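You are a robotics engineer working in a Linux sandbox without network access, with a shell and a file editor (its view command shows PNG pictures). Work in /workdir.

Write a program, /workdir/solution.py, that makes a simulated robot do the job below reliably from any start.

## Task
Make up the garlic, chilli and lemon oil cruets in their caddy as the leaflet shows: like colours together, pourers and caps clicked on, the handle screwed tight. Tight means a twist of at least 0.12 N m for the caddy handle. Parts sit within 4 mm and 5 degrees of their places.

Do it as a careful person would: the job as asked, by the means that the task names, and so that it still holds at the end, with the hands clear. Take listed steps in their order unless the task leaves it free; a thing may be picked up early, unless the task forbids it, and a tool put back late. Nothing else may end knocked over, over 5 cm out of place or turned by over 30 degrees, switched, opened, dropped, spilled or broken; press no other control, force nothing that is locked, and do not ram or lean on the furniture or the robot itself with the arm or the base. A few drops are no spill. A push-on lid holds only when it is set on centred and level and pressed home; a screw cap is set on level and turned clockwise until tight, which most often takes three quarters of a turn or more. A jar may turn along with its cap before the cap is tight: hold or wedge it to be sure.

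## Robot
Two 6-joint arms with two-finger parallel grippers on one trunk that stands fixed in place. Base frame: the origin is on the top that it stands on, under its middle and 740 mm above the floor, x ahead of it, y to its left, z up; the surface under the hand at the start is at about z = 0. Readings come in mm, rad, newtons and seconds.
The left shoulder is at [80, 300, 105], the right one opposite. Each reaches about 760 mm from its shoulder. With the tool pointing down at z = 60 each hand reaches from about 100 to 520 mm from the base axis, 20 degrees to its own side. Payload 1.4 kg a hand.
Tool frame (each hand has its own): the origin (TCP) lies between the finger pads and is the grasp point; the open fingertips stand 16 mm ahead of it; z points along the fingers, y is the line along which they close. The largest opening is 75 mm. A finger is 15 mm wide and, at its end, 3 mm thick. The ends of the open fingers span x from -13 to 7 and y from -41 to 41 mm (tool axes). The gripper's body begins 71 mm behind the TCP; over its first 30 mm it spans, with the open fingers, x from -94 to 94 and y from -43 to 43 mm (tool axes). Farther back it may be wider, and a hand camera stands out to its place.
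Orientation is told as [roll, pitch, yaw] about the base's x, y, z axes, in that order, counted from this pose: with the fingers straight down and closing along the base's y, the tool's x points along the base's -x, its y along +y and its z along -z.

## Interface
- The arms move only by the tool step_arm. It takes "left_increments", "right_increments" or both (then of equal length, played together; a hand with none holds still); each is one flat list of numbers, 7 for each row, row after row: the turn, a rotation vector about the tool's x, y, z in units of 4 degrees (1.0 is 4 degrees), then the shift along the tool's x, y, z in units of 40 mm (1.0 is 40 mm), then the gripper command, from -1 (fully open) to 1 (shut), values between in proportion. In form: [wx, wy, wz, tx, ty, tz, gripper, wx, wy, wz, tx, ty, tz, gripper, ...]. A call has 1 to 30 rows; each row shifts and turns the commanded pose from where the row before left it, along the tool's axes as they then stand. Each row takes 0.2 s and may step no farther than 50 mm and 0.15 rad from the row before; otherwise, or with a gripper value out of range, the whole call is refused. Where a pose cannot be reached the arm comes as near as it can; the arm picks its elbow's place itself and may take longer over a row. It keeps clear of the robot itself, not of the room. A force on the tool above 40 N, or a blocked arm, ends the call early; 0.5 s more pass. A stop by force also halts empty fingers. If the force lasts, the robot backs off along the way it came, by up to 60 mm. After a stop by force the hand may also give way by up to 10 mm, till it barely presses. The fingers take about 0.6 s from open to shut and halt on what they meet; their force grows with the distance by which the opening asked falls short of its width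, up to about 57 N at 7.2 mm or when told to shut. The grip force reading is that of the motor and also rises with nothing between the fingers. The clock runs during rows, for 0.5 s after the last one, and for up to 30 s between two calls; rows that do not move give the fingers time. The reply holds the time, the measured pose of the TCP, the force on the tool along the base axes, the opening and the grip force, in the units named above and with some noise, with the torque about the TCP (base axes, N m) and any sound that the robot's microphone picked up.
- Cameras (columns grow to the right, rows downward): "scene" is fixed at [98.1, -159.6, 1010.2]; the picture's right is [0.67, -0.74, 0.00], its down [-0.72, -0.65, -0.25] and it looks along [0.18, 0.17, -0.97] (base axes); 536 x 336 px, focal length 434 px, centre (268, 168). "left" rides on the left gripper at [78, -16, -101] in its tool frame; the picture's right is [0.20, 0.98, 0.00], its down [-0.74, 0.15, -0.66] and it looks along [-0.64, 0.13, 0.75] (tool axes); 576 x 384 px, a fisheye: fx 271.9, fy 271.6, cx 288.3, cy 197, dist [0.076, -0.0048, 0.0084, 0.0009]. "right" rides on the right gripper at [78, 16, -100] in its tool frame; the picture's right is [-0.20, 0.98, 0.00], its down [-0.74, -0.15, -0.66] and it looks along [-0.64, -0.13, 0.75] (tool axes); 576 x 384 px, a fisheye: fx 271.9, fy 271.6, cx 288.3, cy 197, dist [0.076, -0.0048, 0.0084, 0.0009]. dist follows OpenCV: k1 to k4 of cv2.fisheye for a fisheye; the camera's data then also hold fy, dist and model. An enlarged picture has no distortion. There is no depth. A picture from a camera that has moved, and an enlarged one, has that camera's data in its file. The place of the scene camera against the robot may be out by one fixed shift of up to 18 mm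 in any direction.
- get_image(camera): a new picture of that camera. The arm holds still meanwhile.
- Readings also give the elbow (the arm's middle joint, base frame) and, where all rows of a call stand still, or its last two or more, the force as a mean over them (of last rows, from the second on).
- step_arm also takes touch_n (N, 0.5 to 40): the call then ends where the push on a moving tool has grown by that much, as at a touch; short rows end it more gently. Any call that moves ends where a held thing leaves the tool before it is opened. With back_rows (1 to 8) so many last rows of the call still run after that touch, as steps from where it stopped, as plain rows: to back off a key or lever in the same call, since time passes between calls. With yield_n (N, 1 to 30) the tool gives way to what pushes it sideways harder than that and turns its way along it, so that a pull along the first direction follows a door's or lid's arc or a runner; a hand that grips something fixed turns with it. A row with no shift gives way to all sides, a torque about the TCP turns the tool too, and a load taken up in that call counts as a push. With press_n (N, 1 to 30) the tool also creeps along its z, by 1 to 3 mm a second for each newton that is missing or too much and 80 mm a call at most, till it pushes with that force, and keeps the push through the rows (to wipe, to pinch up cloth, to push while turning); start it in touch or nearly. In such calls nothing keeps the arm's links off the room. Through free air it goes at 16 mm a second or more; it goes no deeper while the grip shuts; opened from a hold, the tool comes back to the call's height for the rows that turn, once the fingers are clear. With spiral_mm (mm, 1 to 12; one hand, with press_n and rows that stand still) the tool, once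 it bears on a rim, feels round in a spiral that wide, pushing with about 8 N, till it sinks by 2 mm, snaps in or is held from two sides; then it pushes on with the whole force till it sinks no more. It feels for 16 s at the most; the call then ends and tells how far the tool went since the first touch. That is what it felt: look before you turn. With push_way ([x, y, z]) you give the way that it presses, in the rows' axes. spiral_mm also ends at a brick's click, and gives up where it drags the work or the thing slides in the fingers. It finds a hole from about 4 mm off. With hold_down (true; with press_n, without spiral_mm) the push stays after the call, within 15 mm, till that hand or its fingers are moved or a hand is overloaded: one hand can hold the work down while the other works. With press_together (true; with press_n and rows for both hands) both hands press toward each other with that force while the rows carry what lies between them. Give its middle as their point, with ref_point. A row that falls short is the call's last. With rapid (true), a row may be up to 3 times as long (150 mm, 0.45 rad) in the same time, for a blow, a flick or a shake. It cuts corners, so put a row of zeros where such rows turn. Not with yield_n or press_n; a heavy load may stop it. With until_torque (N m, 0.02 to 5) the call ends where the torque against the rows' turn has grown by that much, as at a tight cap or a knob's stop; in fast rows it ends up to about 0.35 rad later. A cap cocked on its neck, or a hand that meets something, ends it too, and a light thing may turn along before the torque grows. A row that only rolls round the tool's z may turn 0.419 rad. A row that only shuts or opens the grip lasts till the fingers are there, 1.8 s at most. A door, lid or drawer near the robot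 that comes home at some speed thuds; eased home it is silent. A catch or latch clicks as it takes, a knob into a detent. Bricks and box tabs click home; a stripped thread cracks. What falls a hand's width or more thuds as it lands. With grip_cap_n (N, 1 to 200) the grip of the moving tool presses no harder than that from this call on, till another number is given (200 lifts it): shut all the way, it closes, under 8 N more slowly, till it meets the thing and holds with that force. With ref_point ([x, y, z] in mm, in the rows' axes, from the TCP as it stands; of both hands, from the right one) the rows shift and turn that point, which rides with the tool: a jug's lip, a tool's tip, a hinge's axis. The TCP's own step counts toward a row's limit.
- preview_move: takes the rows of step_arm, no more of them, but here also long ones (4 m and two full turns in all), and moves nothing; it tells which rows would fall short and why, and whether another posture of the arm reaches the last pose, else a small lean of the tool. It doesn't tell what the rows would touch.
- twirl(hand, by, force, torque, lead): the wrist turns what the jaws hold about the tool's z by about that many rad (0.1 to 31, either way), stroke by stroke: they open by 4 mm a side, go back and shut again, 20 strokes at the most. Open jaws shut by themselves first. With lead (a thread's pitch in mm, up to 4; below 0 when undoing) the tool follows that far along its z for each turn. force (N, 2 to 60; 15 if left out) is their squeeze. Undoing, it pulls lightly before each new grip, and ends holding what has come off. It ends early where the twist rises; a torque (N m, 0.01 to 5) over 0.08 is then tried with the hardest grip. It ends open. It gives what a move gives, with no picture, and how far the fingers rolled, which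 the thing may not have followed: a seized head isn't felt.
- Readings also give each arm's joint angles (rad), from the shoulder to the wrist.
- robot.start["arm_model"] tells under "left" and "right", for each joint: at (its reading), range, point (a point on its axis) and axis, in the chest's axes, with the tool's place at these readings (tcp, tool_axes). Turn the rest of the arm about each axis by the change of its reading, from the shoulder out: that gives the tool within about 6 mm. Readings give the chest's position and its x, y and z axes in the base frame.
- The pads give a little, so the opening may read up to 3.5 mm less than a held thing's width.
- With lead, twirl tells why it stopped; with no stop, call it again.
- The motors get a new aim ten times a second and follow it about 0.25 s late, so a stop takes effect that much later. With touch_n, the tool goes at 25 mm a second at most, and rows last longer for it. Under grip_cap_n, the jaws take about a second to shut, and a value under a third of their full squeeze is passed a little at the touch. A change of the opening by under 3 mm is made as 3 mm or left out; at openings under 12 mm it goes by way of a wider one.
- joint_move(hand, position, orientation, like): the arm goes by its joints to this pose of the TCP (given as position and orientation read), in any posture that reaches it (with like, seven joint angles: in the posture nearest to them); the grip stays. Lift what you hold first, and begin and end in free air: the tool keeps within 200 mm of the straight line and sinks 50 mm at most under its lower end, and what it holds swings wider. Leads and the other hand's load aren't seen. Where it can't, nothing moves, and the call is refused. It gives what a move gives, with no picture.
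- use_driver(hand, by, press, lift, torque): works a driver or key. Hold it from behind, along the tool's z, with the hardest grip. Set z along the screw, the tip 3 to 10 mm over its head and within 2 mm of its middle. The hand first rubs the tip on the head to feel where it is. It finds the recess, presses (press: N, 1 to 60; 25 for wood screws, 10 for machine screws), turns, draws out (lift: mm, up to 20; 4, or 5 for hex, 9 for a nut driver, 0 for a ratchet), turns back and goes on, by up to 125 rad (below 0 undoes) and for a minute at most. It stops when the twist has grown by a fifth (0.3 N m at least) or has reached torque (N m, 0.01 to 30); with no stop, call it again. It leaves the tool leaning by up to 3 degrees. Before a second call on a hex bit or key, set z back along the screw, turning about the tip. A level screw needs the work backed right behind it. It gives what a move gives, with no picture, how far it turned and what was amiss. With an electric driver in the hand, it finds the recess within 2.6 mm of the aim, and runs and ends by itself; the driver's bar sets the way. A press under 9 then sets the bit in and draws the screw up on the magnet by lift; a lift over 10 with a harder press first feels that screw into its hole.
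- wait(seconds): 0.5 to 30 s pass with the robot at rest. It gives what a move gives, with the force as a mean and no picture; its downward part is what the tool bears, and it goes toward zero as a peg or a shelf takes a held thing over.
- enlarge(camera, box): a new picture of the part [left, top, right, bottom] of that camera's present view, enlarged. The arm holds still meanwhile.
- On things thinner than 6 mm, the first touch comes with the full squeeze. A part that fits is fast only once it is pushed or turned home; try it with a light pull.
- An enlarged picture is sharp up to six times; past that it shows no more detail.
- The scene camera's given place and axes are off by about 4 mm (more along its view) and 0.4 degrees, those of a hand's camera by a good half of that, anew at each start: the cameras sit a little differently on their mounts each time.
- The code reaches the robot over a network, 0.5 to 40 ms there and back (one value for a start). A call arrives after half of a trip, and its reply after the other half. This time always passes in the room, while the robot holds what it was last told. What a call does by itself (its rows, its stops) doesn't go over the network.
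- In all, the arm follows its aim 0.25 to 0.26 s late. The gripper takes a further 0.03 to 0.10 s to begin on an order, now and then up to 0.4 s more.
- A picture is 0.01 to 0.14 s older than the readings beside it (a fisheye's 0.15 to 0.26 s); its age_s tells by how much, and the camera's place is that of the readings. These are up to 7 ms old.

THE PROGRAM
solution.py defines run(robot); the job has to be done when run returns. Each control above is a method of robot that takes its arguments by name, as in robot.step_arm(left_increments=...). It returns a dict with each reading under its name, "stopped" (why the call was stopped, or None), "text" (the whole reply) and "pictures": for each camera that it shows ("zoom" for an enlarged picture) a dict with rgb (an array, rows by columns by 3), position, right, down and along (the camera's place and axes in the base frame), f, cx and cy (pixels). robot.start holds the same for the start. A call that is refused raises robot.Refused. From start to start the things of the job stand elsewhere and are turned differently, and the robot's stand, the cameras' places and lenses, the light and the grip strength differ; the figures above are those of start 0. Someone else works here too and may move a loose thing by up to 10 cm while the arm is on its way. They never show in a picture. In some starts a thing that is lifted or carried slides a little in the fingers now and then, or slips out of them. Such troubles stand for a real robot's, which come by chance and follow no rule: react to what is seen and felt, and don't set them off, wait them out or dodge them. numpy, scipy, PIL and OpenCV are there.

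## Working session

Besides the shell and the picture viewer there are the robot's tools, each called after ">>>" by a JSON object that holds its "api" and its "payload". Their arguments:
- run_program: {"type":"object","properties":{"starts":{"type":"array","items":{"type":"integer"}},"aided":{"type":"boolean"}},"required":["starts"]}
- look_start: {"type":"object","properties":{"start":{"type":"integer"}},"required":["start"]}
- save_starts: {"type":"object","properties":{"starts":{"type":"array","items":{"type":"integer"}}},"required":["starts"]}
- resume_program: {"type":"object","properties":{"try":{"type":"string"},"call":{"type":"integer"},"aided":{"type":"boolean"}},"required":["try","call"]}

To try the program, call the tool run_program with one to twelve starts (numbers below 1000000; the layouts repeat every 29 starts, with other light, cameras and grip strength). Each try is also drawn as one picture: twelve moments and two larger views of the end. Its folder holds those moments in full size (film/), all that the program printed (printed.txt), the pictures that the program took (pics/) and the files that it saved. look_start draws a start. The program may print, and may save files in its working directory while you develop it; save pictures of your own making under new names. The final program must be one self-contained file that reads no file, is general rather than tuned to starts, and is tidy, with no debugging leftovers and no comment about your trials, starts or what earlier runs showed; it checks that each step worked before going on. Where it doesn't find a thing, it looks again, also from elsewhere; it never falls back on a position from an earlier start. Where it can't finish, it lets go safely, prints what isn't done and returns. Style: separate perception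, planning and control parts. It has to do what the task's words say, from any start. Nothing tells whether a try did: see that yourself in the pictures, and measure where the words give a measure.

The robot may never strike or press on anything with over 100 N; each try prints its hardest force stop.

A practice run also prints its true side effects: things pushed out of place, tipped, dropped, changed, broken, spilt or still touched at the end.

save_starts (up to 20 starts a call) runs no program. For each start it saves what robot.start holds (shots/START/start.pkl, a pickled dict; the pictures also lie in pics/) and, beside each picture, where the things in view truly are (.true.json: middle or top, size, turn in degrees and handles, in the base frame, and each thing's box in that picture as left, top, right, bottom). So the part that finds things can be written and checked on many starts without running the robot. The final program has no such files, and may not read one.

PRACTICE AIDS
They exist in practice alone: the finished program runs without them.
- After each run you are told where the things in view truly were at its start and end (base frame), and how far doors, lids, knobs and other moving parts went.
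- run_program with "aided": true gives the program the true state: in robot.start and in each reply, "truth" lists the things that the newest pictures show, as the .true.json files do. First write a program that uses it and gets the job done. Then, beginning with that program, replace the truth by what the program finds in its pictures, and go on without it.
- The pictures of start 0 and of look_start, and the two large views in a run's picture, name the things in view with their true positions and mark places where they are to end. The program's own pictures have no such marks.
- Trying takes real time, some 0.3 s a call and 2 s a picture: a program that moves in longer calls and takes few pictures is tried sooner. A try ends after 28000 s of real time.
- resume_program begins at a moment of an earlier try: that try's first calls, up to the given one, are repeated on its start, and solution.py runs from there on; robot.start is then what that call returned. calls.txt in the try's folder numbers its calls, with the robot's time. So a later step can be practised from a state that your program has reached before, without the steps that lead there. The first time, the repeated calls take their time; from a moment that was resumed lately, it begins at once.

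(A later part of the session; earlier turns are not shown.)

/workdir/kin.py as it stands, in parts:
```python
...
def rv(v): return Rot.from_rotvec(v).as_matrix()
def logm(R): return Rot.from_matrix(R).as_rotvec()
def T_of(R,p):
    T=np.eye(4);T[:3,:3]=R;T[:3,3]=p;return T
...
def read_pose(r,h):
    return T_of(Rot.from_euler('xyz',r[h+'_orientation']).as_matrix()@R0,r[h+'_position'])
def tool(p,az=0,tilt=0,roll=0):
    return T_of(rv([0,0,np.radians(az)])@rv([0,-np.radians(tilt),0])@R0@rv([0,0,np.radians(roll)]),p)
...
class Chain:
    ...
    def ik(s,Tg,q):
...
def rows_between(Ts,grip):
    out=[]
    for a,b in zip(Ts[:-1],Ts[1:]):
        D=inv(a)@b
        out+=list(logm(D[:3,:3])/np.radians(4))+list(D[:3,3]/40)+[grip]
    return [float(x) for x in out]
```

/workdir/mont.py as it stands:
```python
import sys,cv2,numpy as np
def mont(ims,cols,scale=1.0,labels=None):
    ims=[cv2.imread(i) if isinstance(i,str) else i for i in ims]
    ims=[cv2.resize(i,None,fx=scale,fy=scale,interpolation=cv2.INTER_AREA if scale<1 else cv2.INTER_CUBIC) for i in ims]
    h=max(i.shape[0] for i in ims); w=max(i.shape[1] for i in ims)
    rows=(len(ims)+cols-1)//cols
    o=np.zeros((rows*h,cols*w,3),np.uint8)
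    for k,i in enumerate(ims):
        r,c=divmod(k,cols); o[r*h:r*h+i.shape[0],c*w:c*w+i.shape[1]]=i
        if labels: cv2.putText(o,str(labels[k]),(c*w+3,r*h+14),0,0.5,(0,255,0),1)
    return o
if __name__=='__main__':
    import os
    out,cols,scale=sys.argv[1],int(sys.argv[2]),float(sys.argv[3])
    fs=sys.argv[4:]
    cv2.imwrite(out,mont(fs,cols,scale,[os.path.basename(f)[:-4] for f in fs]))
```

>>> {"api": "run_program", "payload": {"starts": [4]}}

```text
start 4: the program ran to its end; ended at 25 s after 35 calls; force stops 0; side effects: none; picture: runs/005_start4/film.png
truly, at the start (base frame, mm): cruet caddy middle [294.0, 166.0, 15.0], turned 103.0 degrees; garlic oil cruet middle [258.0, 337.0, 62.0], turned -90.0 degrees; garlic infuser middle [390.0, -180.0, 54.0], turned -90.0 degrees; chilli oil cruet middle [370.0, 337.0, 62.0], turned -90.0 degrees; chilli infuser middle [390.0, -30.0, 54.0], turned -90.0 degrees; lemon oil cruet middle [280.0, 435.0, 62.0], turned -90.0 degrees; lemon infuser middle [390.0, -105.0, 54.0], turned -90.0 degrees; white pourer middle [312.0, -105.0, 33.0], turned -90.0 degrees; white spout cap middle [246.0, -35.0, 15.0], turned -90.0 degrees; red pourer middle [312.0, -183.0, 33.0], turned -90.0 degrees; red spout cap middle [246.0, -105.0, 15.0], turned -90.0 degrees; yellow pourer middle [312.0, -27.0, 33.0], turned -90.0 degrees; yellow spout cap middle [235.0, -206.0, 12.0], turned -35.0 degrees; caddy handle middle [385.0, 435.0, 114.0], turned -90.0 degrees; cruet tray middle [320.0, 385.0, 13.0], turned -90.0 degrees; pourer tray middle [320.0, -105.0, 13.0], turned -90.0 degrees
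truly, at the end (base frame, mm): cruet caddy middle [294.0, 166.0, 15.0], turned 103.0 degrees; garlic oil cruet middle [258.0, 337.0, 62.0], turned -90.0 degrees; garlic infuser middle [390.0, -180.0, 54.0], turned -90.0 degrees; chilli oil cruet middle [370.0, 337.0, 62.0], turned -90.0 degrees; chilli infuser middle [390.0, -30.0, 54.0], turned -90.0 degrees; lemon oil cruet middle [280.0, 435.0, 62.0], turned -90.0 degrees; lemon infuser middle [390.0, -105.0, 54.0], turned -90.0 degrees; white pourer middle [312.0, -105.0, 33.0], turned -90.0 degrees; white spout cap middle [246.0, -35.0, 15.0], turned -90.0 degrees; red pourer middle [312.0, -183.0, 33.0], turned -90.0 degrees; red spout cap middle [246.0, -105.0, 15.0], turned -90.0 degrees; yellow pourer middle [312.0, -27.0, 33.0], turned -90.0 degrees; yellow spout cap middle [235.0, -206.0, 12.0], turned -35.0 degrees; caddy handle middle [385.0, 435.0, 114.0], turned -90.0 degrees; cruet tray middle [320.0, 385.0, 13.0], turned -90.0 degrees; pourer tray middle [320.0, -105.0, 13.0], turned -90.0 degrees
 130.8] [0.003, 0.038, 0.0] [3.4, 0.0, 0.0] [0.009, 0.466, 0.0, 1.232, 1.482, 1.567, 0.009] None [] 1.05
16.6 [394.2, -295.8, 131.7] [0.003, 0.036, 0.0] [0.5, 0.7, -0.2] [0.01, 0.456, 0.0, 1.243, 1.48, 1.567, 0.009] None [] 0.56
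17.3 [392.0, -295.8, 131.6] [0.003, 0.036, 0.002] [4.3, -0.6, 0.5] [0.01, 0.447, 0.0, 1.257, 1.475, 1.567, 0.009] None [] 0.57
18.0 [390.4, -295.8, 132.6] [0.004, 0.035, 0.0] [2.0, 0.1, 0.7] [0.009, 0.438, 0.0, 1.265, 1.473, 1.567, 0.009] None [] 0.56
18.7 [388.3, -296.2, 132.3] [0.004, 0.038, 0.0] [2.0, 0.3, 0.3] [0.009, 0.431, 0.0, 1.276, 1.471, 1.567, 0.009] None [] 0.53
19.5 [386.0, -296.5, 132.2] [0.003, 0.036, 0.0] [1.9, 0.2, 0.5] [0.009, 0.422, 0.0, 1.292, 1.466, 1.567, 0.009] None [] 0.55
20.2 [387.1, -296.3, 132.9] [0.004, 0.033, 0.0] [-1.0, -0.2, -0.2] [0.009, 0.422, 0.0, 1.285, 1.468, 1.567, 0.009] None [] 0.56
20.9 [389.8, -296.4, 133.6] [0.003, 0.03, 0.0] [-0.7, -0.5, -0.7] [0.009, 0.431, 0.0, 1.271, 1.47, 1.567, 0.009] None [] 1.12
21.6 [391.5, -296.2, 134.1] [0.003, 0.03, 0.0] [-1.3, 0.1, -0.7] [0.009, 0.438, 0.0, 1.258, 1.475, 1.567, 0.009] None [] 0.54
22.3 [394.1, -296.3, 133.8] [0.003, 0.03, 0.0] [-2.6, 0.1, -0.1] [0.009, 0.45, 0.0, 1.241, 1.48, 1.567, 0.007] None [] 0.64
23.1 [396.0, -296.4, 134.5] [0.003, 0.028, 0.0] [-1.4, -0.1, -0.8] [0.009, 0.457, 0.0, 1.229, 1.484, 1.567, 0.007] None [] 0.54
23.8 [397.9, -296.0, 134.9] [0.003, 0.028, 0.002] [-2.2, -0.1, -0.7] [0.009, 0.466, 0.0, 1.213, 1.491, 1.567, 0.009] None [] 0.55
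right hand would fall short: row 1 (row 1: joint 4 at its end (1 is at the shoulder); short by 110.0 mm and 0.0 rad; no clear posture reaches the last pose from here; it does with the tool turned by [0.0, -0.524, 0.0] rad about the base axes)
t: 25.3
left_position: [389.0, 220.5, 114.3]
left_orientation: [-0.002, 0.017, 0.002]
left_ft_force: [0.4, 0.6, 0.5]
left_mean force: [-0.02, 0.13, -0.15]
left_torque: [-0.02, -0.02, 0.01]
left_width: 75.1
left_gripper_force: 0.1
left_joint angles: [0.208, 0.443, 0.0, 1.326, 1.389, 1.566, 0.209]
left_elbow: [191.0, 271.9, 343.0]
right_position: [398.0, -296.0, 134.9]
right_orientation: [0.003, 0.028, 0.002]
right_ft_force: [-1.0, -0.3, -1.1]
right_mean force: [-1.31, -0.1, -0.67]
right_torque: [0.01, -0.03, 0.0]
right_width: 75.1
right_gripper_force: 0.0
right_joint angles: [0.009, 0.466, 0.0, 1.213, 1.491, 1.567, 0.009]
right_elbow: [199.1, -299.0, 340.9]
chest position: [0.1, -0.1, 105.0]
chest axes: [[1.0, 0.0, 0.0], [0.0, 1.0, 0.0], [0.0, 0.0, 1.0]]
```

```bash
cd /workdir; cat runs/005_start4/printed.txt | head -46; ls runs/005_start4
```

```text
/workdir/runs/005_start4 ['.link', 'solution.py', 'printed.txt', 'pics'] True 2
0.8 [397.4, -296.6, 121.2] [0.004, 0.031, 0.002] [0.1, 0.5, -0.3] [0.007, 0.461, 0.0, 1.276, 1.436, 1.567, 0.007] None [] 0.78
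t: 0.8
left_position: [388.9, 220.5, 114.2]
left_orientation: [-0.002, 0.017, 0.002]
left_ft_force: [1.5, 0.6, 0.1]
left_mean force: [0.05, 0.27, 0.02]
left_torque: [-0.02, -0.03, 0.01]
left_width: 75.1
left_gripper_force: 0.0
left_joint angles: [0.208, 0.443, 0.0, 1.326, 1.389, 1.566, 0.209]
left_elbow: [190.9, 272.0, 343.1]
right_position: [397.4, -296.6, 121.2]
right_orientation: [0.004, 0.031, 0.002]
right_ft_force: [0.1, 0.5, -0.3]
right_mean force: [-0.02, 0.21, -0.04]
right_torque: [0.02, -0.01, 0.02]
right_width: 75.1
right_gripper_force: 0.1
right_joint angles: [0.007, 0.461, 0.0, 1.276, 1.436, 1.567, 0.007]
right_elbow: [198.1, -298.9, 341.0]
right joints allow a turn about the tool's z of: [2.094, -2.094]
chest position: [0.1, -0.1, 105.0]
chest axes: [[1.0, 0.0, 0.0], [0.0, 1.0, 0.0], [0.0, 0.0, 1.0]]
dict_keys(['stopped', 'text', 't', 'left_position', 'left_orientation', 'left_ft_force', 'left_mean force', 'left_torque', 'left_width', 'left_gripper_force', 'left_joint angles', 'left_elbow', 'right_position', 'right_orientation', 'right_ft_force', 'right_mean force', 'right_torque', 'right_width', 'right_gripper_force', 'right_joint angles', 'right_elbow', "right joints allow a turn about the tool's z of", 'chest position', 'chest axes', 'pictures'])
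1.5 [397.4, -296.6, 121.2] [0.004, 0.031, 0.002] [0.0, -0.3, 0.0] [0.007, 0.461, 0.0, 1.276, 1.436, 1.567, 0.007] None [] 0.57
2.2 [397.4, -296.6, 121.2] [0.004, 0.031, 0.002] [0.7, 1.2, 0.0] [0.007, 0.461, 0.0, 1.276, 1.436, 1.567, 0.007] None [] 0.6
2.9 [397.0, -296.5, 122.2] [0.004, 0.033, 0.002] [-0.1, -0.1, -0.4] [0.007, 0.461, 0.0, 1.272, 1.442, 1.567, 0.007] None [] 0.56
3.6 [397.7, -296.4, 124.4] [0.003, 0.03, 0.002] [-1.7, 0.1, -0.2] [0.007, 0.463, 0.0, 1.262, 1.447, 1.567, 0.007] None [] 0.64
4.3 [397.4, -296.1, 126.8] [0.003, 0.031, 0.002] [-1.2, 0.1, -0.4] [0.009, 0.463, 0.0, 1.253, 1.457, 1.567, 0.007] None [] 0.68
5.1 [396.6, -296.7, 127.8] [0.003, 0.033, 0.002] [-0.6, 0.1, -0.2] [0.007, 0.461, 0.0, 1.25, 1.464, 1.567, 0.005] None [] 0.7
5.8 [397.5, -296.3, 131.2] [0.003, 0.03, 0.002] [-0.9, -0.9, 0.1] [0.007, 0.463, 0.0, 1.234, 1.475, 1.567, 0.007] None [] 1.05
6.5 [397.6, -296.5, 133.8] [0.003, 0.028, 0.002] [-0.9, 0.8, -0.6] [0.009, 0.463, 0.0, 1.222, 1.484, 1.567, 0.007] None [] 0.55
7.2 [397.4, -295.7, 134.3] [0.003, 0.028, 0.002] [-1.7, -0.2, -0.2] [0.009, 0.463, 0.0, 1.22, 1.487, 1.567, 0.007] None [] 0.65
8.0 [397.6, -294.2, 134.3] [0.003, 0.03, 0.002] [1.8, 0.0, 0.0] [0.014, 0.466, 0.0, 1.215, 1.489, 1.567, 0.012] None [] 0.53
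8.7 [398.0, -291.7, 134.2] [0.003, 0.03, 0.002] [2.5, -0.7, 1.2] [0.019, 0.468, 0.0, 1.215, 1.489, 1.567, 0.019] None [] 0.58
9.4 [397.8, -289.2, 134.4] [0.003, 0.03, 0.002] [-0.1, 0.3, -0.4] [0.026, 0.468, 0.0, 1.215, 1.491, 1.567, 0.024] None [] 0.53
10.1 [397.8, -288.2, 134.3] [0.003, 0.03, 0.002] [0.3, -0.3, 1.1] [0.028, 0.468, 0.0, 1.215, 1.489, 1.566, 0.028] None [] 0.51
10.8 [396.9, -286.3, 133.3] [0.004, 0.033, 0.002] [0.8, 0.0, 0.7] [0.035, 0.468, 0.0, 1.22, 1.489, 1.566, 0.033] None [] 0.92
11.6 [396.8, -287.3, 133.1] [0.004, 0.033, 0.0] [-0.8, -0.5, -0.6] [0.031, 0.468, 0.0, 1.22, 1.489, 1.566, 0.031] None [] 0.53
12.3 [397.1, -288.4, 133.3] [0.004, 0.033, 0.0] [-1.6, 0.3, -0.4] [0.028, 0.468, 0.0, 1.218, 1.489, 1.567, 0.028] None [] 0.53
13.0 [397.1, -290.7, 133.5] [0.004, 0.033, 0.0] [-1.5, 0.1, -0.5] [0.023, 0.468, 0.0, 1.218, 1.489, 1.567, 0.023] None [] 0.52
13.7 [397.3, -291.7, 133.3] [0.004, 0.033, 0.0] [-0.4, 0.5, 0.2] [0.019, 0.468, 0.0, 1.218, 1.489, 1.567, 0.021] None [] 0.57
14.4 [397.1, -293.1, 133.2] [0.004, 0.033, 0.0] [-1.1, 0.8, -0.4] [0.016, 0.468, 0.0, 1.218, 1.489, 1.567, 0.017] None [] 0.73
15.1 [397.6, -295.2, 133.0] [0.004, 0.032, 0.0] [-0.3, 0.1, -0.7] [0.01, 0.468, 0.0, 1.22, 1.485, 1.567, 0.012] None [] 0.6
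15.9 [396.1, -296.0, 130.8] [0.003, 0.038, 0.0] [3.4, 0.0, 0.0] [0.009, 0.466, 0.0, 1.232, 1.482, 1.567, 0.009] None [] 1.05
calls.txt
film
film.png
pics
printed.txt
solution.py
```

```bash
cd /workdir; cat > rig.py <<'E'
import pickle,time,numpy as np
from kin import *
np.set_printoptions(precision=3,suppress=True,linewidth=200)
class Rig:
    def __init__(s,robot):
        s.r=robot;s.last=robot.start;s.log=[]
        s.ch={h:Chain(robot.start,h) for h in('left','right')}
        s.cmd={h:read_pose(robot.start,h) for h in('left','right')}
        s.grip={h:-1. for h in('left','right')}
        s.start=robot.start
    def q(s,h): return np.array(s.last[h+'_joint angles'])[J]
    def pose(s,h): return read_pose(s.last,h)
    def go(s,h,*Ts,step=30,rot=0.1,settle=1,**k):
        P=[s.cmd[h]]
        for T in Ts:
            a=P[-1];w=logm(a[:3,:3].T@T[:3,:3]);d=T[:3,3]-a[:3,3]
            n=max(1,int(np.ceil(max(np.linalg.norm(d)/step,np.linalg.norm(w)/rot))))
            P+=[T_of(a[:3,:3]@rv(w*i/n),a[:3,3]+d*i/n) for i in range(1,n+1)]
        q,e=s.ch[h].ik(P[-1],s.q(h))
        if e>1: print('UNREACH',h,P[-1][:3,3],e,q)
        P+=[P[-1]]*settle
        while len(P)>1:
            s.last=s.r.step_arm(**{h+'_increments':rows_between(P[:31],s.grip[h])},**k)
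            P=P[30:]
            if s.last['stopped']: print('STOP',s.last['stopped']);break
        s.cmd[h]=Ts[-1] if Ts else s.cmd[h]
        M=s.pose(h)
        print(h,'t',s.last['t'],'cmd',s.cmd[h][:3,3],'err',M[:3,3]-s.cmd[h][:3,3],np.degrees(logm(M[:3,:3]@s.cmd[h][:3,:3].T)).round(1),'F',s.last[h+'_ft_force'],'w',s.last[h+'_width'])
        s.log.append(dict(kind='move',h=h,cmd=s.cmd[h],read={a:b for a,b in s.last.items() if a!='pictures'}))
    def pic(s,cam,box=None,tag=''):
        r=s.r.get_image(camera=cam) if box is None else s.r.enlarge(camera=cam,box=box)
        p=list(r['pictures'].values())[0]
        s.log.append(dict(kind='pic',cam=cam,box=box,pic=p,tag=tag,grip=dict(s.grip),read={a:b for a,b in s.last.items() if a!='pictures'}))
        return p
    def save(s):
        pickle.dump(dict(start=s.start,log=s.log),open('log.pkl','wb'))
def az_of(h,p):
    return np.degrees(np.arctan2(p[1]-(300 if h=='left' else -300),p[0]-60))
E
cat > solution.py <<'E'
import sys
sys.path.insert(0,'/workdir')
from rig import *
def run(robot):
    g=Rig(robot)
    T={t['name']:np.array(t['centre']) for t in robot.start['truth']} if 'truth' in robot.start else None
    C=np.array([294,166,0.]) if robot.start['left_position'][0]>388.5 else np.array([275,150,0.])
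    def at(h,c,back,z,tilt,daz=0,roll=0):
        a=az_of(h,c)+daz
        p=np.array([c[0]-back*np.cos(np.radians(a)),c[1]-back*np.sin(np.radians(a)),z])
        return tool(p,a,tilt,roll)
    try:
        h='left'
        g.pic(h)
        for a in [(-50,130,0),(-50,90,0),(-30,90,0,30),(-30,90,0,-30),(-30,90,0,0,60),(0,90,20),(0,130,30),(20,90,45),(20,150,45),(0,150,30,20),(0,150,30,-20),(0,200,30),(0,240,30),(-50,170,10),(0,120,30,0,30),(0,120,30,0,-30),(-60,70,0),(-70,120,-10)]:
            g.go(h,at(h,C,*a));g.pic(h,tag=a)
        g.pic(h,box=[180,0,400,220])
        g.go(h,at(h,C,0,200,30));g.go(h,tool([250,330,260],0,30));g.pic(h);g.pic(h,box=[200,0,420,220])
        h='right'
        g.pic(h)
        g.go(h,tool([370,-280,190],10,15))
        P=np.array([320,-105,0.])
        for a in [(0,160,0),(60,160,0),(100,100,10),(120,100,30),(60,160,20),(60,200,30),(60,160,20,25),(60,160,20,-25),(60,160,20,0,40),(60,160,20,0,-40),(0,240,30),(150,120,45),(160,80,50)]:
            g.go(h,at(h,P,*a));g.pic(h,tag=a)
        for b in ([100,50,250,200],[200,50,350,200],[300,50,450,200]): g.pic(h,box=b)
        g.go(h,at(h,P,150,200,45))
        for a in [(150,200,30),(100,150,30),(100,150,45),(50,150,45),(0,150,45),(0,220,50),(100,100,45)]:
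            g.go(h,at(h,C,*a));g.pic(h,tag=a)
        g.pic(h,box=[180,0,400,220])
        g.pic('scene')
    finally: g.save()
E
```

```text
(no output)
```

>>> {"api": "run_program", "payload": {"starts": [4,21]}}

```text
start 4: the program ran to its end; ended at 74 s after 90 calls; force stops 0; side effects: none; picture: runs/006_start4/film.png
truly, at the start (base frame, mm): cruet caddy middle [294.0, 166.0, 15.0], turned 103.0 degrees; garlic oil cruet middle [258.0, 337.0, 62.0], turned -90.0 degrees; garlic infuser middle [390.0, -180.0, 54.0], turned -90.0 degrees; chilli oil cruet middle [370.0, 337.0, 62.0], turned -90.0 degrees; chilli infuser middle [390.0, -30.0, 54.0], turned -90.0 degrees; lemon oil cruet middle [280.0, 435.0, 62.0], turned -90.0 degrees; lemon infuser middle [390.0, -105.0, 54.0], turned -90.0 degrees; white pourer middle [312.0, -105.0, 33.0], turned -90.0 degrees; white spout cap middle [246.0, -35.0, 15.0], turned -90.0 degrees; red pourer middle [312.0, -183.0, 33.0], turned -90.0 degrees; red spout cap middle [246.0, -105.0, 15.0], turned -90.0 degrees; yellow pourer middle [312.0, -27.0, 33.0], turned -90.0 degrees; yellow spout cap middle [235.0, -206.0, 12.0], turned -35.0 degrees; caddy handle middle [385.0, 435.0, 114.0], turned -90.0 degrees; cruet tray middle [320.0, 385.0, 13.0], turned -90.0 degrees; pourer tray middle [320.0, -105.0, 13.0], turned -90.0 degrees
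truly, at the end (base frame, mm): cruet caddy middle [294.0, 166.0, 15.0], turned 103.0 degrees; garlic oil cruet middle [258.0, 337.0, 62.0], turned -90.0 degrees; garlic infuser middle [390.0, -180.0, 54.0], turned -90.0 degrees; chilli oil cruet middle [370.0, 337.0, 62.0], turned -90.0 degrees; chilli infuser middle [390.0, -30.0, 54.0], turned -90.0 degrees; lemon oil cruet middle [280.0, 435.0, 62.0], turned -90.0 degrees; lemon infuser middle [390.0, -105.0, 54.0], turned -90.0 degrees; white pourer middle [312.0, -105.0, 33.0], turned -90.0 degrees; white spout cap middle [246.0, -35.0, 15.0], turned -90.0 degrees; red spout cap middle [246.0, -105.0, 15.0], turned -90.0 degrees; yellow pourer middle [312.0, -27.0, 33.0], turned -90.0 degrees; yellow spout cap middle [235.0, -206.0, 12.0], turned -35.0 degrees; caddy handle middle [385.0, 435.0, 114.0], turned -90.0 degrees; pourer tray middle [320.0, -105.0, 13.0], turned -90.0 degrees; cruet tray middle [320.0, 385.0, 13.0], turned -90.0 degrees; leaflet middle [598.0, -77.0, 133.0], turned -94.0 degrees
 cmd [294. 166. 200.] err [ -5.7   3.1 -11.2] [-0.8 -1.2  0.2] F [-1.0, 0.5, 0.5] w 75.1
left t 37.3 cmd [250. 330. 260.] err [ -6.2   3.2 -15.1] [-0.6 -1.3 -0.1] F [0.0, -0.6, -1.2] w 75.1
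right t 38.9 cmd [ 370. -280.  190.] err [ 0.3 -1.8  0.1] [-0.   0.2 -0.5] F [0.7, -0.1, 0.2] w 75.1
right t 41.1 cmd [ 320. -105.  160.] err [-1.   0.1  0.4] [ 0.2 -0.3  0. ] F [-1.3, -0.4, -0.7] w 75.1
right t 42.2 cmd [ 272. -141.  160.] err [ 1.6  2.3 -0.9] [0.  0.  0.1] F [1.0, 0.0, 0.7] w 75.1
right t 43.5 cmd [ 240. -165.  100.] err [ 0.3  1.6 -0.8] [-0.   0.2 -0.1] F [1.0, 1.3, 0.8] w 75.1
right t 45.1 cmd [ 224. -177.  100.] err [0.3 0.5 1.2] [ 0. -0.  0.] F [-0.9, 0.0, 0.8] w 75.1
right t 46.4 cmd [ 272. -141.  160.] err [ 0.2 -0.5 -1.3] [ 0.  -0.  -0.1] F [-1.5, 0.1, 0.4] w 75.1
right t 47.6 cmd [ 272. -141.  200.] err [ 0.  -2.  -1.6] [-0.   0.2 -0.1] F [1.1, 0.1, -0.4] w 75.1
right t 49.3 cmd [ 291.711 -157.913  160.   ] err [-0.411  0.513  0.2  ] [-0.2 -0.  -0.2] F [-1.2, -0.1, -1.3] w 75.1
right t 51.9 cmd [ 261.283 -117.341  160.   ] err [ 0.817 -0.359 -0.4  ] [-0.   0.   0.2] F [-0.7, -0.5, -0.5] w 75.1
right t 53.4 cmd [ 272. -141.  160.] err [ 0.1 -0.1  0.2] [-0.4  0.1  0.3] F [0.8, 0.3, 0.9] w 75.1
right t 56.9 cmd [ 272. -141.  160.] err [ 0.2  1.  -0.2] [ 0.3  0.2 -0.1] F [-0.2, -0.1, 0.4] w 75.1
right t 59.3 cmd [ 320. -105.  240.] err [-1.5  1.2  0.3] [-0.1  0.1  0.3] F [-1.7, -0.2, -0.8] w 75.1
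right t 61.2 cmd [ 200. -195.  120.] err [12.4 11.4 17.4] [-1.1  1.4  0.1] F [1.8, -0.7, 0.1] w 75.1
right t 62.0 cmd [ 192. -201.   80.] err [20.5 17.4 57.4] [-4.1  5.4  0.1] F [1.2, -1.2, 0.6] w 75.1
right t 63.8 cmd [ 200. -195.  200.] err [31.9 24.6 52.6] [-4.   5.5  0.1] F [-0.9, -0.6, -1.4] w 75.1
right t 66.1 cmd [226.688  31.951 200.   ] err [33.412 23.549 37.2  ] [-4.   5.3 -0.7] F [0.9, -0.8, -0.1] w 75.1
right t 67.5 cmd [249.125  76.634 150.   ] err [28.975 20.366 29.8  ] [-4.1  5.4 -0.2] F [-3.5, -4.4, -3.0] w 75.1
right t 68.8 cmd [249.125  76.634 150.   ] err [28.275 21.966 28.1  ] [-4.3  5.6 -0.3] F [0.2, 1.5, -0.2] w 75.1
right t 69.9 cmd [271.563 121.317 150.   ] err [24.737 20.083 24.2  ] [-3.8  5.5 -0.1] F [2.2, 2.8, 0.8] w 75.1
right t 71.1 cmd [294. 166. 150.] err [25.9 19.6 20.1] [-3.8  5.4 -0. ] F [-1.5, -1.7, -1.0] w 75.1
right t 72.0 cmd [294. 166. 220.] err [29.8 25.2 -3.3] [-4.9  6.   0.2] F [1.1, 0.1, 0.5] w 75.1
right t 74.0 cmd [249.125  76.634 100.   ] err [17.275 11.366  4.2  ] [-5.9  6.3  0. ] F [-2.5, -3.9, -1.6] w 75.1

start 21: the program ran to its end; ended at 74 s after 90 calls; force stops 0; side effects: none; picture: runs/006_start21/film.png
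truly, at the start (base frame, mm): cruet caddy middle [275.0, 150.0, 15.0], turned 58.0 degrees; garlic oil cruet middle [258.0, 337.0, 62.0], turned -90.0 degrees; garlic infuser middle [390.0, -180.0, 54.0], turned -90.0 degrees; chilli oil cruet middle [370.0, 337.0, 62.0], turned -90.0 degrees; chilli infuser middle [390.0, -30.0, 54.0], turned -90.0 degrees; lemon oil cruet middle [280.0, 435.0, 62.0], turned -90.0 degrees; lemon infuser middle [390.0, -105.0, 54.0], turned -90.0 degrees; white pourer middle [312.0, -105.0, 33.0], turned -90.0 degrees; white spout cap middle [246.0, -35.0, 15.0], turned -90.0 degrees; red pourer middle [312.0, -183.0, 33.0], turned -90.0 degrees; red spout cap middle [246.0, -105.0, 15.0], turned -90.0 degrees; yellow pourer middle [312.0, -27.0, 33.0], turned -90.0 degrees; yellow spout cap middle [218.0, -183.0, 12.0], turned -42.0 degrees; caddy handle middle [385.0, 435.0, 114.0], turned -90.0 degrees; cruet tray middle [320.0, 385.0, 13.0], turned -90.0 degrees; leaflet middle [579.0, -150.0, 133.0], turned -97.0 degrees
truly, at the end (base frame, mm): cruet caddy middle [275.0, 150.0, 15.0], turned 58.0 degrees; garlic oil cruet middle [258.0, 337.0, 62.0], turned -90.0 degrees; garlic infuser middle [390.0, -180.0, 54.0], turned -90.0 degrees; chilli oil cruet middle [370.0, 337.0, 62.0], turned -90.0 degrees; chilli infuser middle [390.0, -30.0, 54.0], turned -90.0 degrees; lemon oil cruet middle [280.0, 435.0, 62.0], turned -90.0 degrees; lemon infuser middle [390.0, -105.0, 54.0], turned -90.0 degrees; white pourer middle [312.0, -105.0, 33.0], turned -90.0 degrees; white spout cap middle [246.0, -35.0, 15.0], turned -90.0 degrees; red pourer middle [312.0, -183.0, 33.0], turned -90.0 degrees; red spout cap middle [246.0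, -105.0, 15.0], turned -90.0 degrees; yellow pourer middle [312.0, -27.0, 33.0], turned -90.0 degrees; yellow spout cap middle [218.0, -183.0, 12.0], turned -42.0 degrees; caddy handle middle [385.0, 435.0, 114.0], turned -90.0 degrees; pourer tray middle [320.0, -105.0, 13.0], turned -90.0 degrees; cruet tray middle [320.0, 385.0, 13.0], turned -90.0 degrees
1.7, -1.8] w 75.1
left t 35.5 cmd [275. 150. 200.] err [-3.2  1.6 -8.7] [-0.6 -1.1  0.1] F [-1.0, 0.6, -2.9] w 75.1
left t 37.6 cmd [250. 330. 260.] err [ -3.9   2.4 -13.5] [-0.4 -1.2 -0.3] F [0.0, -0.3, -1.3] w 75.1
right t 39.2 cmd [ 370. -280.  190.] err [0.4 0.2 0.6] [ 0.1  0.1 -0.3] F [0.5, -0.2, -0.1] w 75.1
right t 41.3 cmd [ 320. -105.  160.] err [-0.2 -2.4  0.7] [ 0.3 -0.4 -0.3] F [-1.6, -1.9, 0.0] w 75.1
right t 42.5 cmd [ 272. -141.  160.] err [-0.5 -1.3 -0.8] [-0.2  0.  -0.1] F [1.4, 0.8, 0.8] w 75.1
right t 43.8 cmd [ 240. -165.  100.] err [-0.3 -2.1 -1.8] [ 0.  -0.  -0.1] F [1.6, 2.7, 1.7] w 75.1
right t 45.3 cmd [ 224. -177.  100.] err [0.3 0.4 0. ] [-0.3  0.3 -0.2] F [1.3, 0.2, -0.2] w 75.1
right t 46.7 cmd [ 272. -141.  160.] err [ 0.7  0.4 -1.2] [ 0.2 -0.4  0.1] F [-1.0, -0.8, -0.7] w 75.1
right t 47.8 cmd [ 272. -141.  200.] err [-0.9  0.6 -2.2] [-0.2  0.3  0.3] F [2.7, 1.0, 2.6] w 75.1
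right t 49.5 cmd [ 291.711 -157.913  160.   ] err [-0.011  0.013 -1.   ] [-0.2 -0.2  0.1] F [-0.6, -0.3, -0.3] w 75.1
right t 52.1 cmd [ 261.283 -117.341  160.   ] err [ 0.417 -1.059 -0.4  ] [0.3 0.2 0.2] F [-1.1, -0.6, 0.2] w 75.1
right t 53.6 cmd [ 272. -141.  160.] err [ 1.   0.1 -0.7] [-0.2 -0.1  0.3] F [0.3, 0.1, -0.5] w 75.1
right t 57.2 cmd [ 272. -141.  160.] err [1.1 0.3 0.7] [ 0.1  0.1 -0.2] F [3.0, 0.9, 2.0] w 75.1
right t 59.5 cmd [ 320. -105.  240.] err [-0.2 -0.2  0.4] [-0.  -0.1  0.1] F [-1.4, -0.2, -0.8] w 75.1
right t 61.5 cmd [ 200. -195.  120.] err [13.8 10.8 14.6] [-1.   1.5 -0.2] F [1.0, 1.3, 4.3] w 75.1
right t 62.2 cmd [ 192. -201.   80.] err [21.8 16.8 54.7] [-4.   5.5 -0.1] F [0.2, 0.6, 1.7] w 75.1
right t 64.0 cmd [ 200. -195.  200.] err [34.  26.7 51.1] [-4.   5.2  0.2] F [0.1, -1.4, -1.2] w 75.1
right t 66.1 cmd [210.335  14.654 200.   ] err [32.965 24.146 35.9  ] [-3.7  5.2 -0.1] F [-1.7, -1.9, -1.3] w 75.1
right t 67.5 cmd [231.89  59.77 150.  ] err [28.61 20.13 32.8 ] [-3.5  5.2  0.2] F [0.4, -0.2, 0.5] w 75.1
right t 68.8 cmd [231.89  59.77 150.  ] err [28.91 22.13 30.5 ] [-4.3  5.6  0. ] F [1.4, 3.1, 1.3] w 75.1
right t 69.9 cmd [253.445 104.885 150.   ] err [27.055 21.715 27.6  ] [-3.8  5.5  0.2] F [-0.3, -2.1, -1.4] w 75.1
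right t 71.1 cmd [275. 150. 150.] err [28.2 21.8 23.3] [-3.7  5.5  0.2] F [-0.9, -2.1, -0.2] w 75.1
right t 72.4 cmd [275. 150. 220.] err [34.2 27.3 16. ] [-4.7  5.7  0. ] F [3.8, 5.8, 3.7] w 75.1
right t 74.3 cmd [231.89  59.77 100.  ] err [23.91 20.53 29.7 ] [-4.3  5.7 -0.1] F [1.1, 2.1, 1.1] w 75.1
```

```bash
cd /workdir; ls -l --time-style=full-iso runs/006_start4 runs/006_start21 | grep -E "printed|solution|log.pkl"; head -24 runs/006_start4/printed.txt; python3 - <<'E'
import pickle,cv2
from mont import mont
L=pickle.load(open('runs/006_start4/log.pkl','rb'))['log']
P=[e for e in L if e['kind']=='pic']
print(len(P))
ims=[e['pic']['rgb'][:,:,::-1].copy() for e in P]
cv2.imwrite('view/a.png',mont(ims[:19]+ims[20:21],4,0.7,[f"{i} {e['tag']}" for i,e in enumerate(P)]))
E
```

```text
-rw-r--r-- 1 agent agent 35710829 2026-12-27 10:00:33.702979987 +0000 log.pkl
-rw-r--r-- 1 agent agent     4468 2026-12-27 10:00:30.390980136 +0000 printed.txt
-rw-r--r-- 1 agent agent     1676 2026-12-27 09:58:20.166074921 +0000 solution.py
-rw-r--r-- 1 agent agent 35711090 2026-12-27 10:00:40.834979667 +0000 log.pkl
-rw-r--r-- 1 agent agent     4488 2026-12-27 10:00:35.826979892 +0000 printed.txt
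-rw-r--r-- 1 agent agent     1676 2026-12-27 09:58:23.769612189 +0000 solution.py
left t 2.0 cmd [337.389 141.153 130.   ] err [ 1.011  0.347 -0.6  ] [0.1 0.4 0.1] F [-3.8, 1.8, -1.8] w 75.1
left t 3.1 cmd [337.389 141.153  90.   ] err [0.911 0.847 1.2  ] [-0.   0.2  0.1] F [0.9, -0.7, -0.6] w 75.1
left t 5.1 cmd [324.    166.106  90.   ] err [ 0.1   -1.306 -0.3  ] [ 0.1  0.3 -0.3] F [0.7, -0.9, 0.3] w 75.1
left t 8.0 cmd [309.092 140.072  90.   ] err [-0.292 -0.072 -0.6  ] [0.2 0.4 0.3] F [0.4, -0.4, 0.4] w 75.1
left t 10.0 cmd [320.034 151.092  90.   ] err [-0.434 -0.392 -0.8  ] [0.4 0.4 0.2] F [-0.2, -0.4, -0.4] w 75.1
left t 12.9 cmd [294. 166.  90.] err [-1.1 -0.5 -1.2] [ 0.1  0.6 -0.4] F [-0.7, 0.2, -0.1] w 75.1
left t 14.1 cmd [294. 166. 130.] err [-2.5  0.1 -0.8] [ 0.2  0.2 -0.2] F [0.3, -0.5, 0.8] w 75.1
left t 15.4 cmd [276.644 175.939  90.   ] err [0.356 0.361 0.7  ] [0.1 0.  0.1] F [0.3, -0.6, 0.9] w 75.1
left t 16.5 cmd [276.644 175.939 150.   ] err [-0.444  1.561  0.3  ] [0.1 0.  0.1] F [-1.8, -1.5, -2.9] w 75.1
left t 18.3 cmd [294. 166. 150.] err [-0.8  0.4  0.8] [ 0.   0.1 -0.1] F [1.4, -1.0, 2.1] w 75.1
left t 20.4 cmd [294. 166. 150.] err [-0.2  0.3  0.8] [ 0.1 -0.2  0.2] F [-0.5, -1.0, -0.5] w 75.1
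left t 22.0 cmd [294. 166. 200.] err [-0.7 -0.4 -0.7] [-0.   0.3  0. ] F [-0.7, 1.2, -0.3] w 75.1
left t 23.1 cmd [294. 166. 240.] err [-0.2  0.4  0. ] [-0.   0.4  0. ] F [-0.5, 0.7, -2.0] w 75.1
left t 24.6 cmd [337.389 141.153 170.   ] err [-1.489  1.747  0.4  ] [-0.2  0.2 -0.2] F [-1.1, 0.2, -0.8] w 75.1
left t 26.8 cmd [294. 166. 120.] err [-0.8  0.8 -0.4] [0.2 0.4 0.3] F [0.2, -0.2, 0.0] w 75.1
left t 29.7 cmd [294. 166. 120.] err [-0.1 -0.4 -0.1] [ 0.2  0.  -0. ] F [-0.3, -1.2, -0.1] w 75.1
left t 32.1 cmd [346.067 136.184  70.   ] err [0.233 1.016 1.5  ] [-0.3 -0.3  0.2] F [-1.7, 0.4, -1.5] w 75.1
UNREACH left [354.745 131.214 120.   ] 29.293723526892894 [0.52  0.626 1.061 1.536 1.571 0.   ]
left t 33.0 cmd [354.745 131.214 120.   ] err [-0.045  1.286 -9.8  ] [-1.4 -2.5  0.1] F [-2.7, 1.6, -1.0] w 75.1
left t 35.2 cmd [294. 166. 200.] err [ -5.7   3.1 -11.2] [-0.8 -1.2  0.2] F [-1.0, 0.5, 0.5] w 75.1
left t 37.3 cmd [250. 330. 260.] err [ -6.2   3.2 -15.1] [-0.6 -1.3 -0.1] F [0.0, -0.6, -1.2] w 75.1
right t 38.9 cmd [ 370. -280.  190.] err [ 0.3 -1.8  0.1] [-0.   0.2 -0.5] F [0.7, -0.1, 0.2] w 75.1
right t 41.1 cmd [ 320. -105.  160.] err [-1.   0.1  0.4] [ 0.2 -0.3  0. ] F [-1.3, -0.4, -0.7] w 75.1
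right t 42.2 cmd [ 272. -141.  160.] err [ 1.6  2.3 -0.9] [0.  0.  0.1] F [1.0, 0.0, 0.7] w 75.1
48
```

View /workdir/view/a.png

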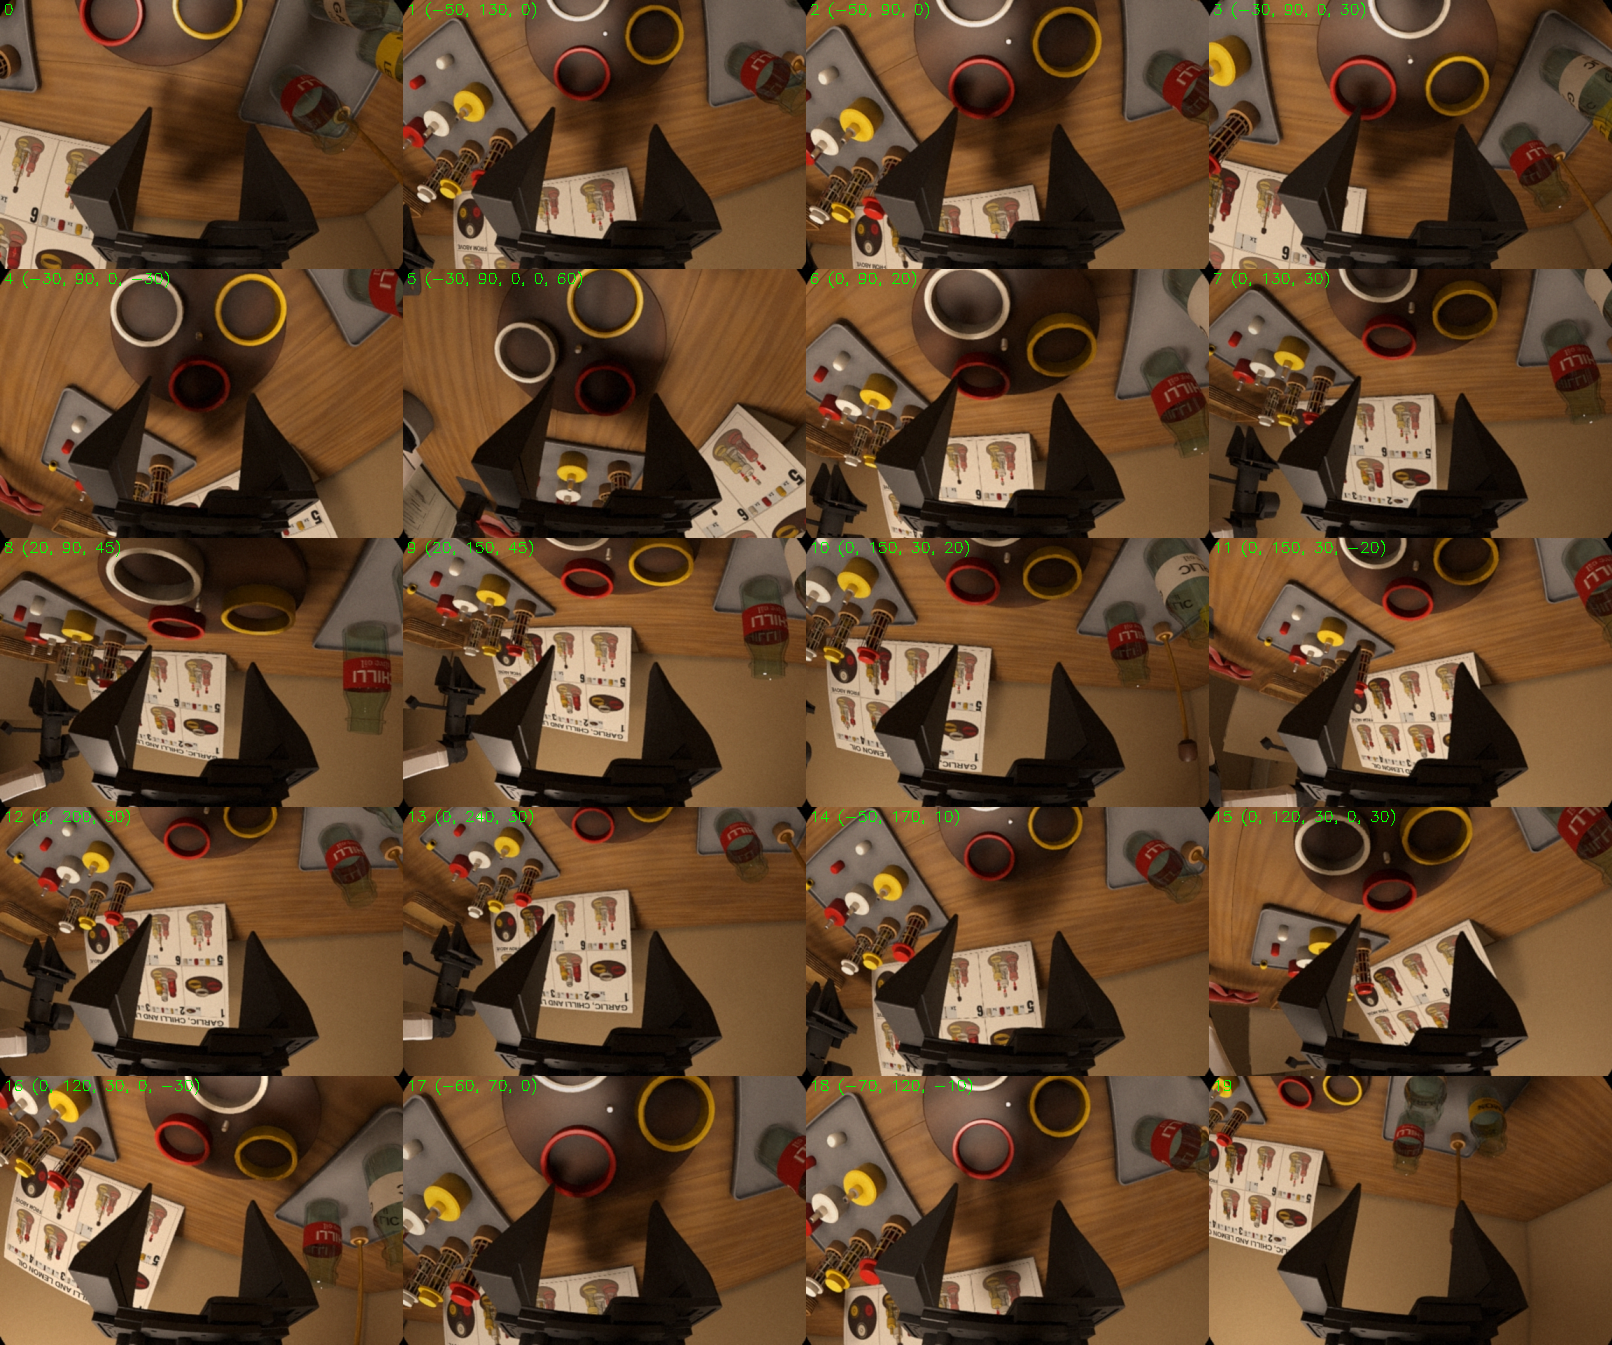

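```bash
cd /workdir; python3 - <<'E'
import pickle,cv2
from mont import mont
L=pickle.load(open('runs/006_start4/log.pkl','rb'))['log']
P=[e for e in L if e['kind']=='pic']
ims=[e['pic']['rgb'][::-1,::-1,::-1].copy() for e in P]
idx=[23,25,26,28,33,35,39,42,43]
cv2.imwrite('view/a.png',mont([ims[i] for i in idx],3,0.9,[f"{i} {P[i]['tag']}" for i in idx]))
idx=[19,21,36,37,38,46]
cv2.imwrite('view/b.png',mont([ims[i] for i in idx],3,0.9,[f"{i} {P[i]['tag']}" for i in idx]))
for i in idx: print(i,P[i]['box'],{k:v for k,v in P[i]['pic'].items() if k in('f','cx','cy')},P[i]['pic']['rgb'].shape)
E
```

```text
19 [180, 0, 400, 220] {'f': 582.8, 'cx': 282.9, 'cy': 520.5} (576, 576, 3)
21 [200, 0, 420, 220] {'f': 577.9, 'cx': 225.3, 'cy': 523.7} (576, 576, 3)
36 [100, 50, 250, 200] {'f': 791.9, 'cx': 687.9, 'cy': 551.7} (576, 576, 3)
37 [200, 50, 350, 200] {'f': 936.3, 'cx': 340.7, 'cy': 565.4} (576, 576, 3)
38 [300, 50, 450, 200] {'f': 855.5, 'cx': -36.9, 'cy': 561.5} (576, 576, 3)
46 [180, 0, 400, 220] {'f': 582.8, 'cx': 282.9, 'cy': 520.5} (576, 576, 3)
```

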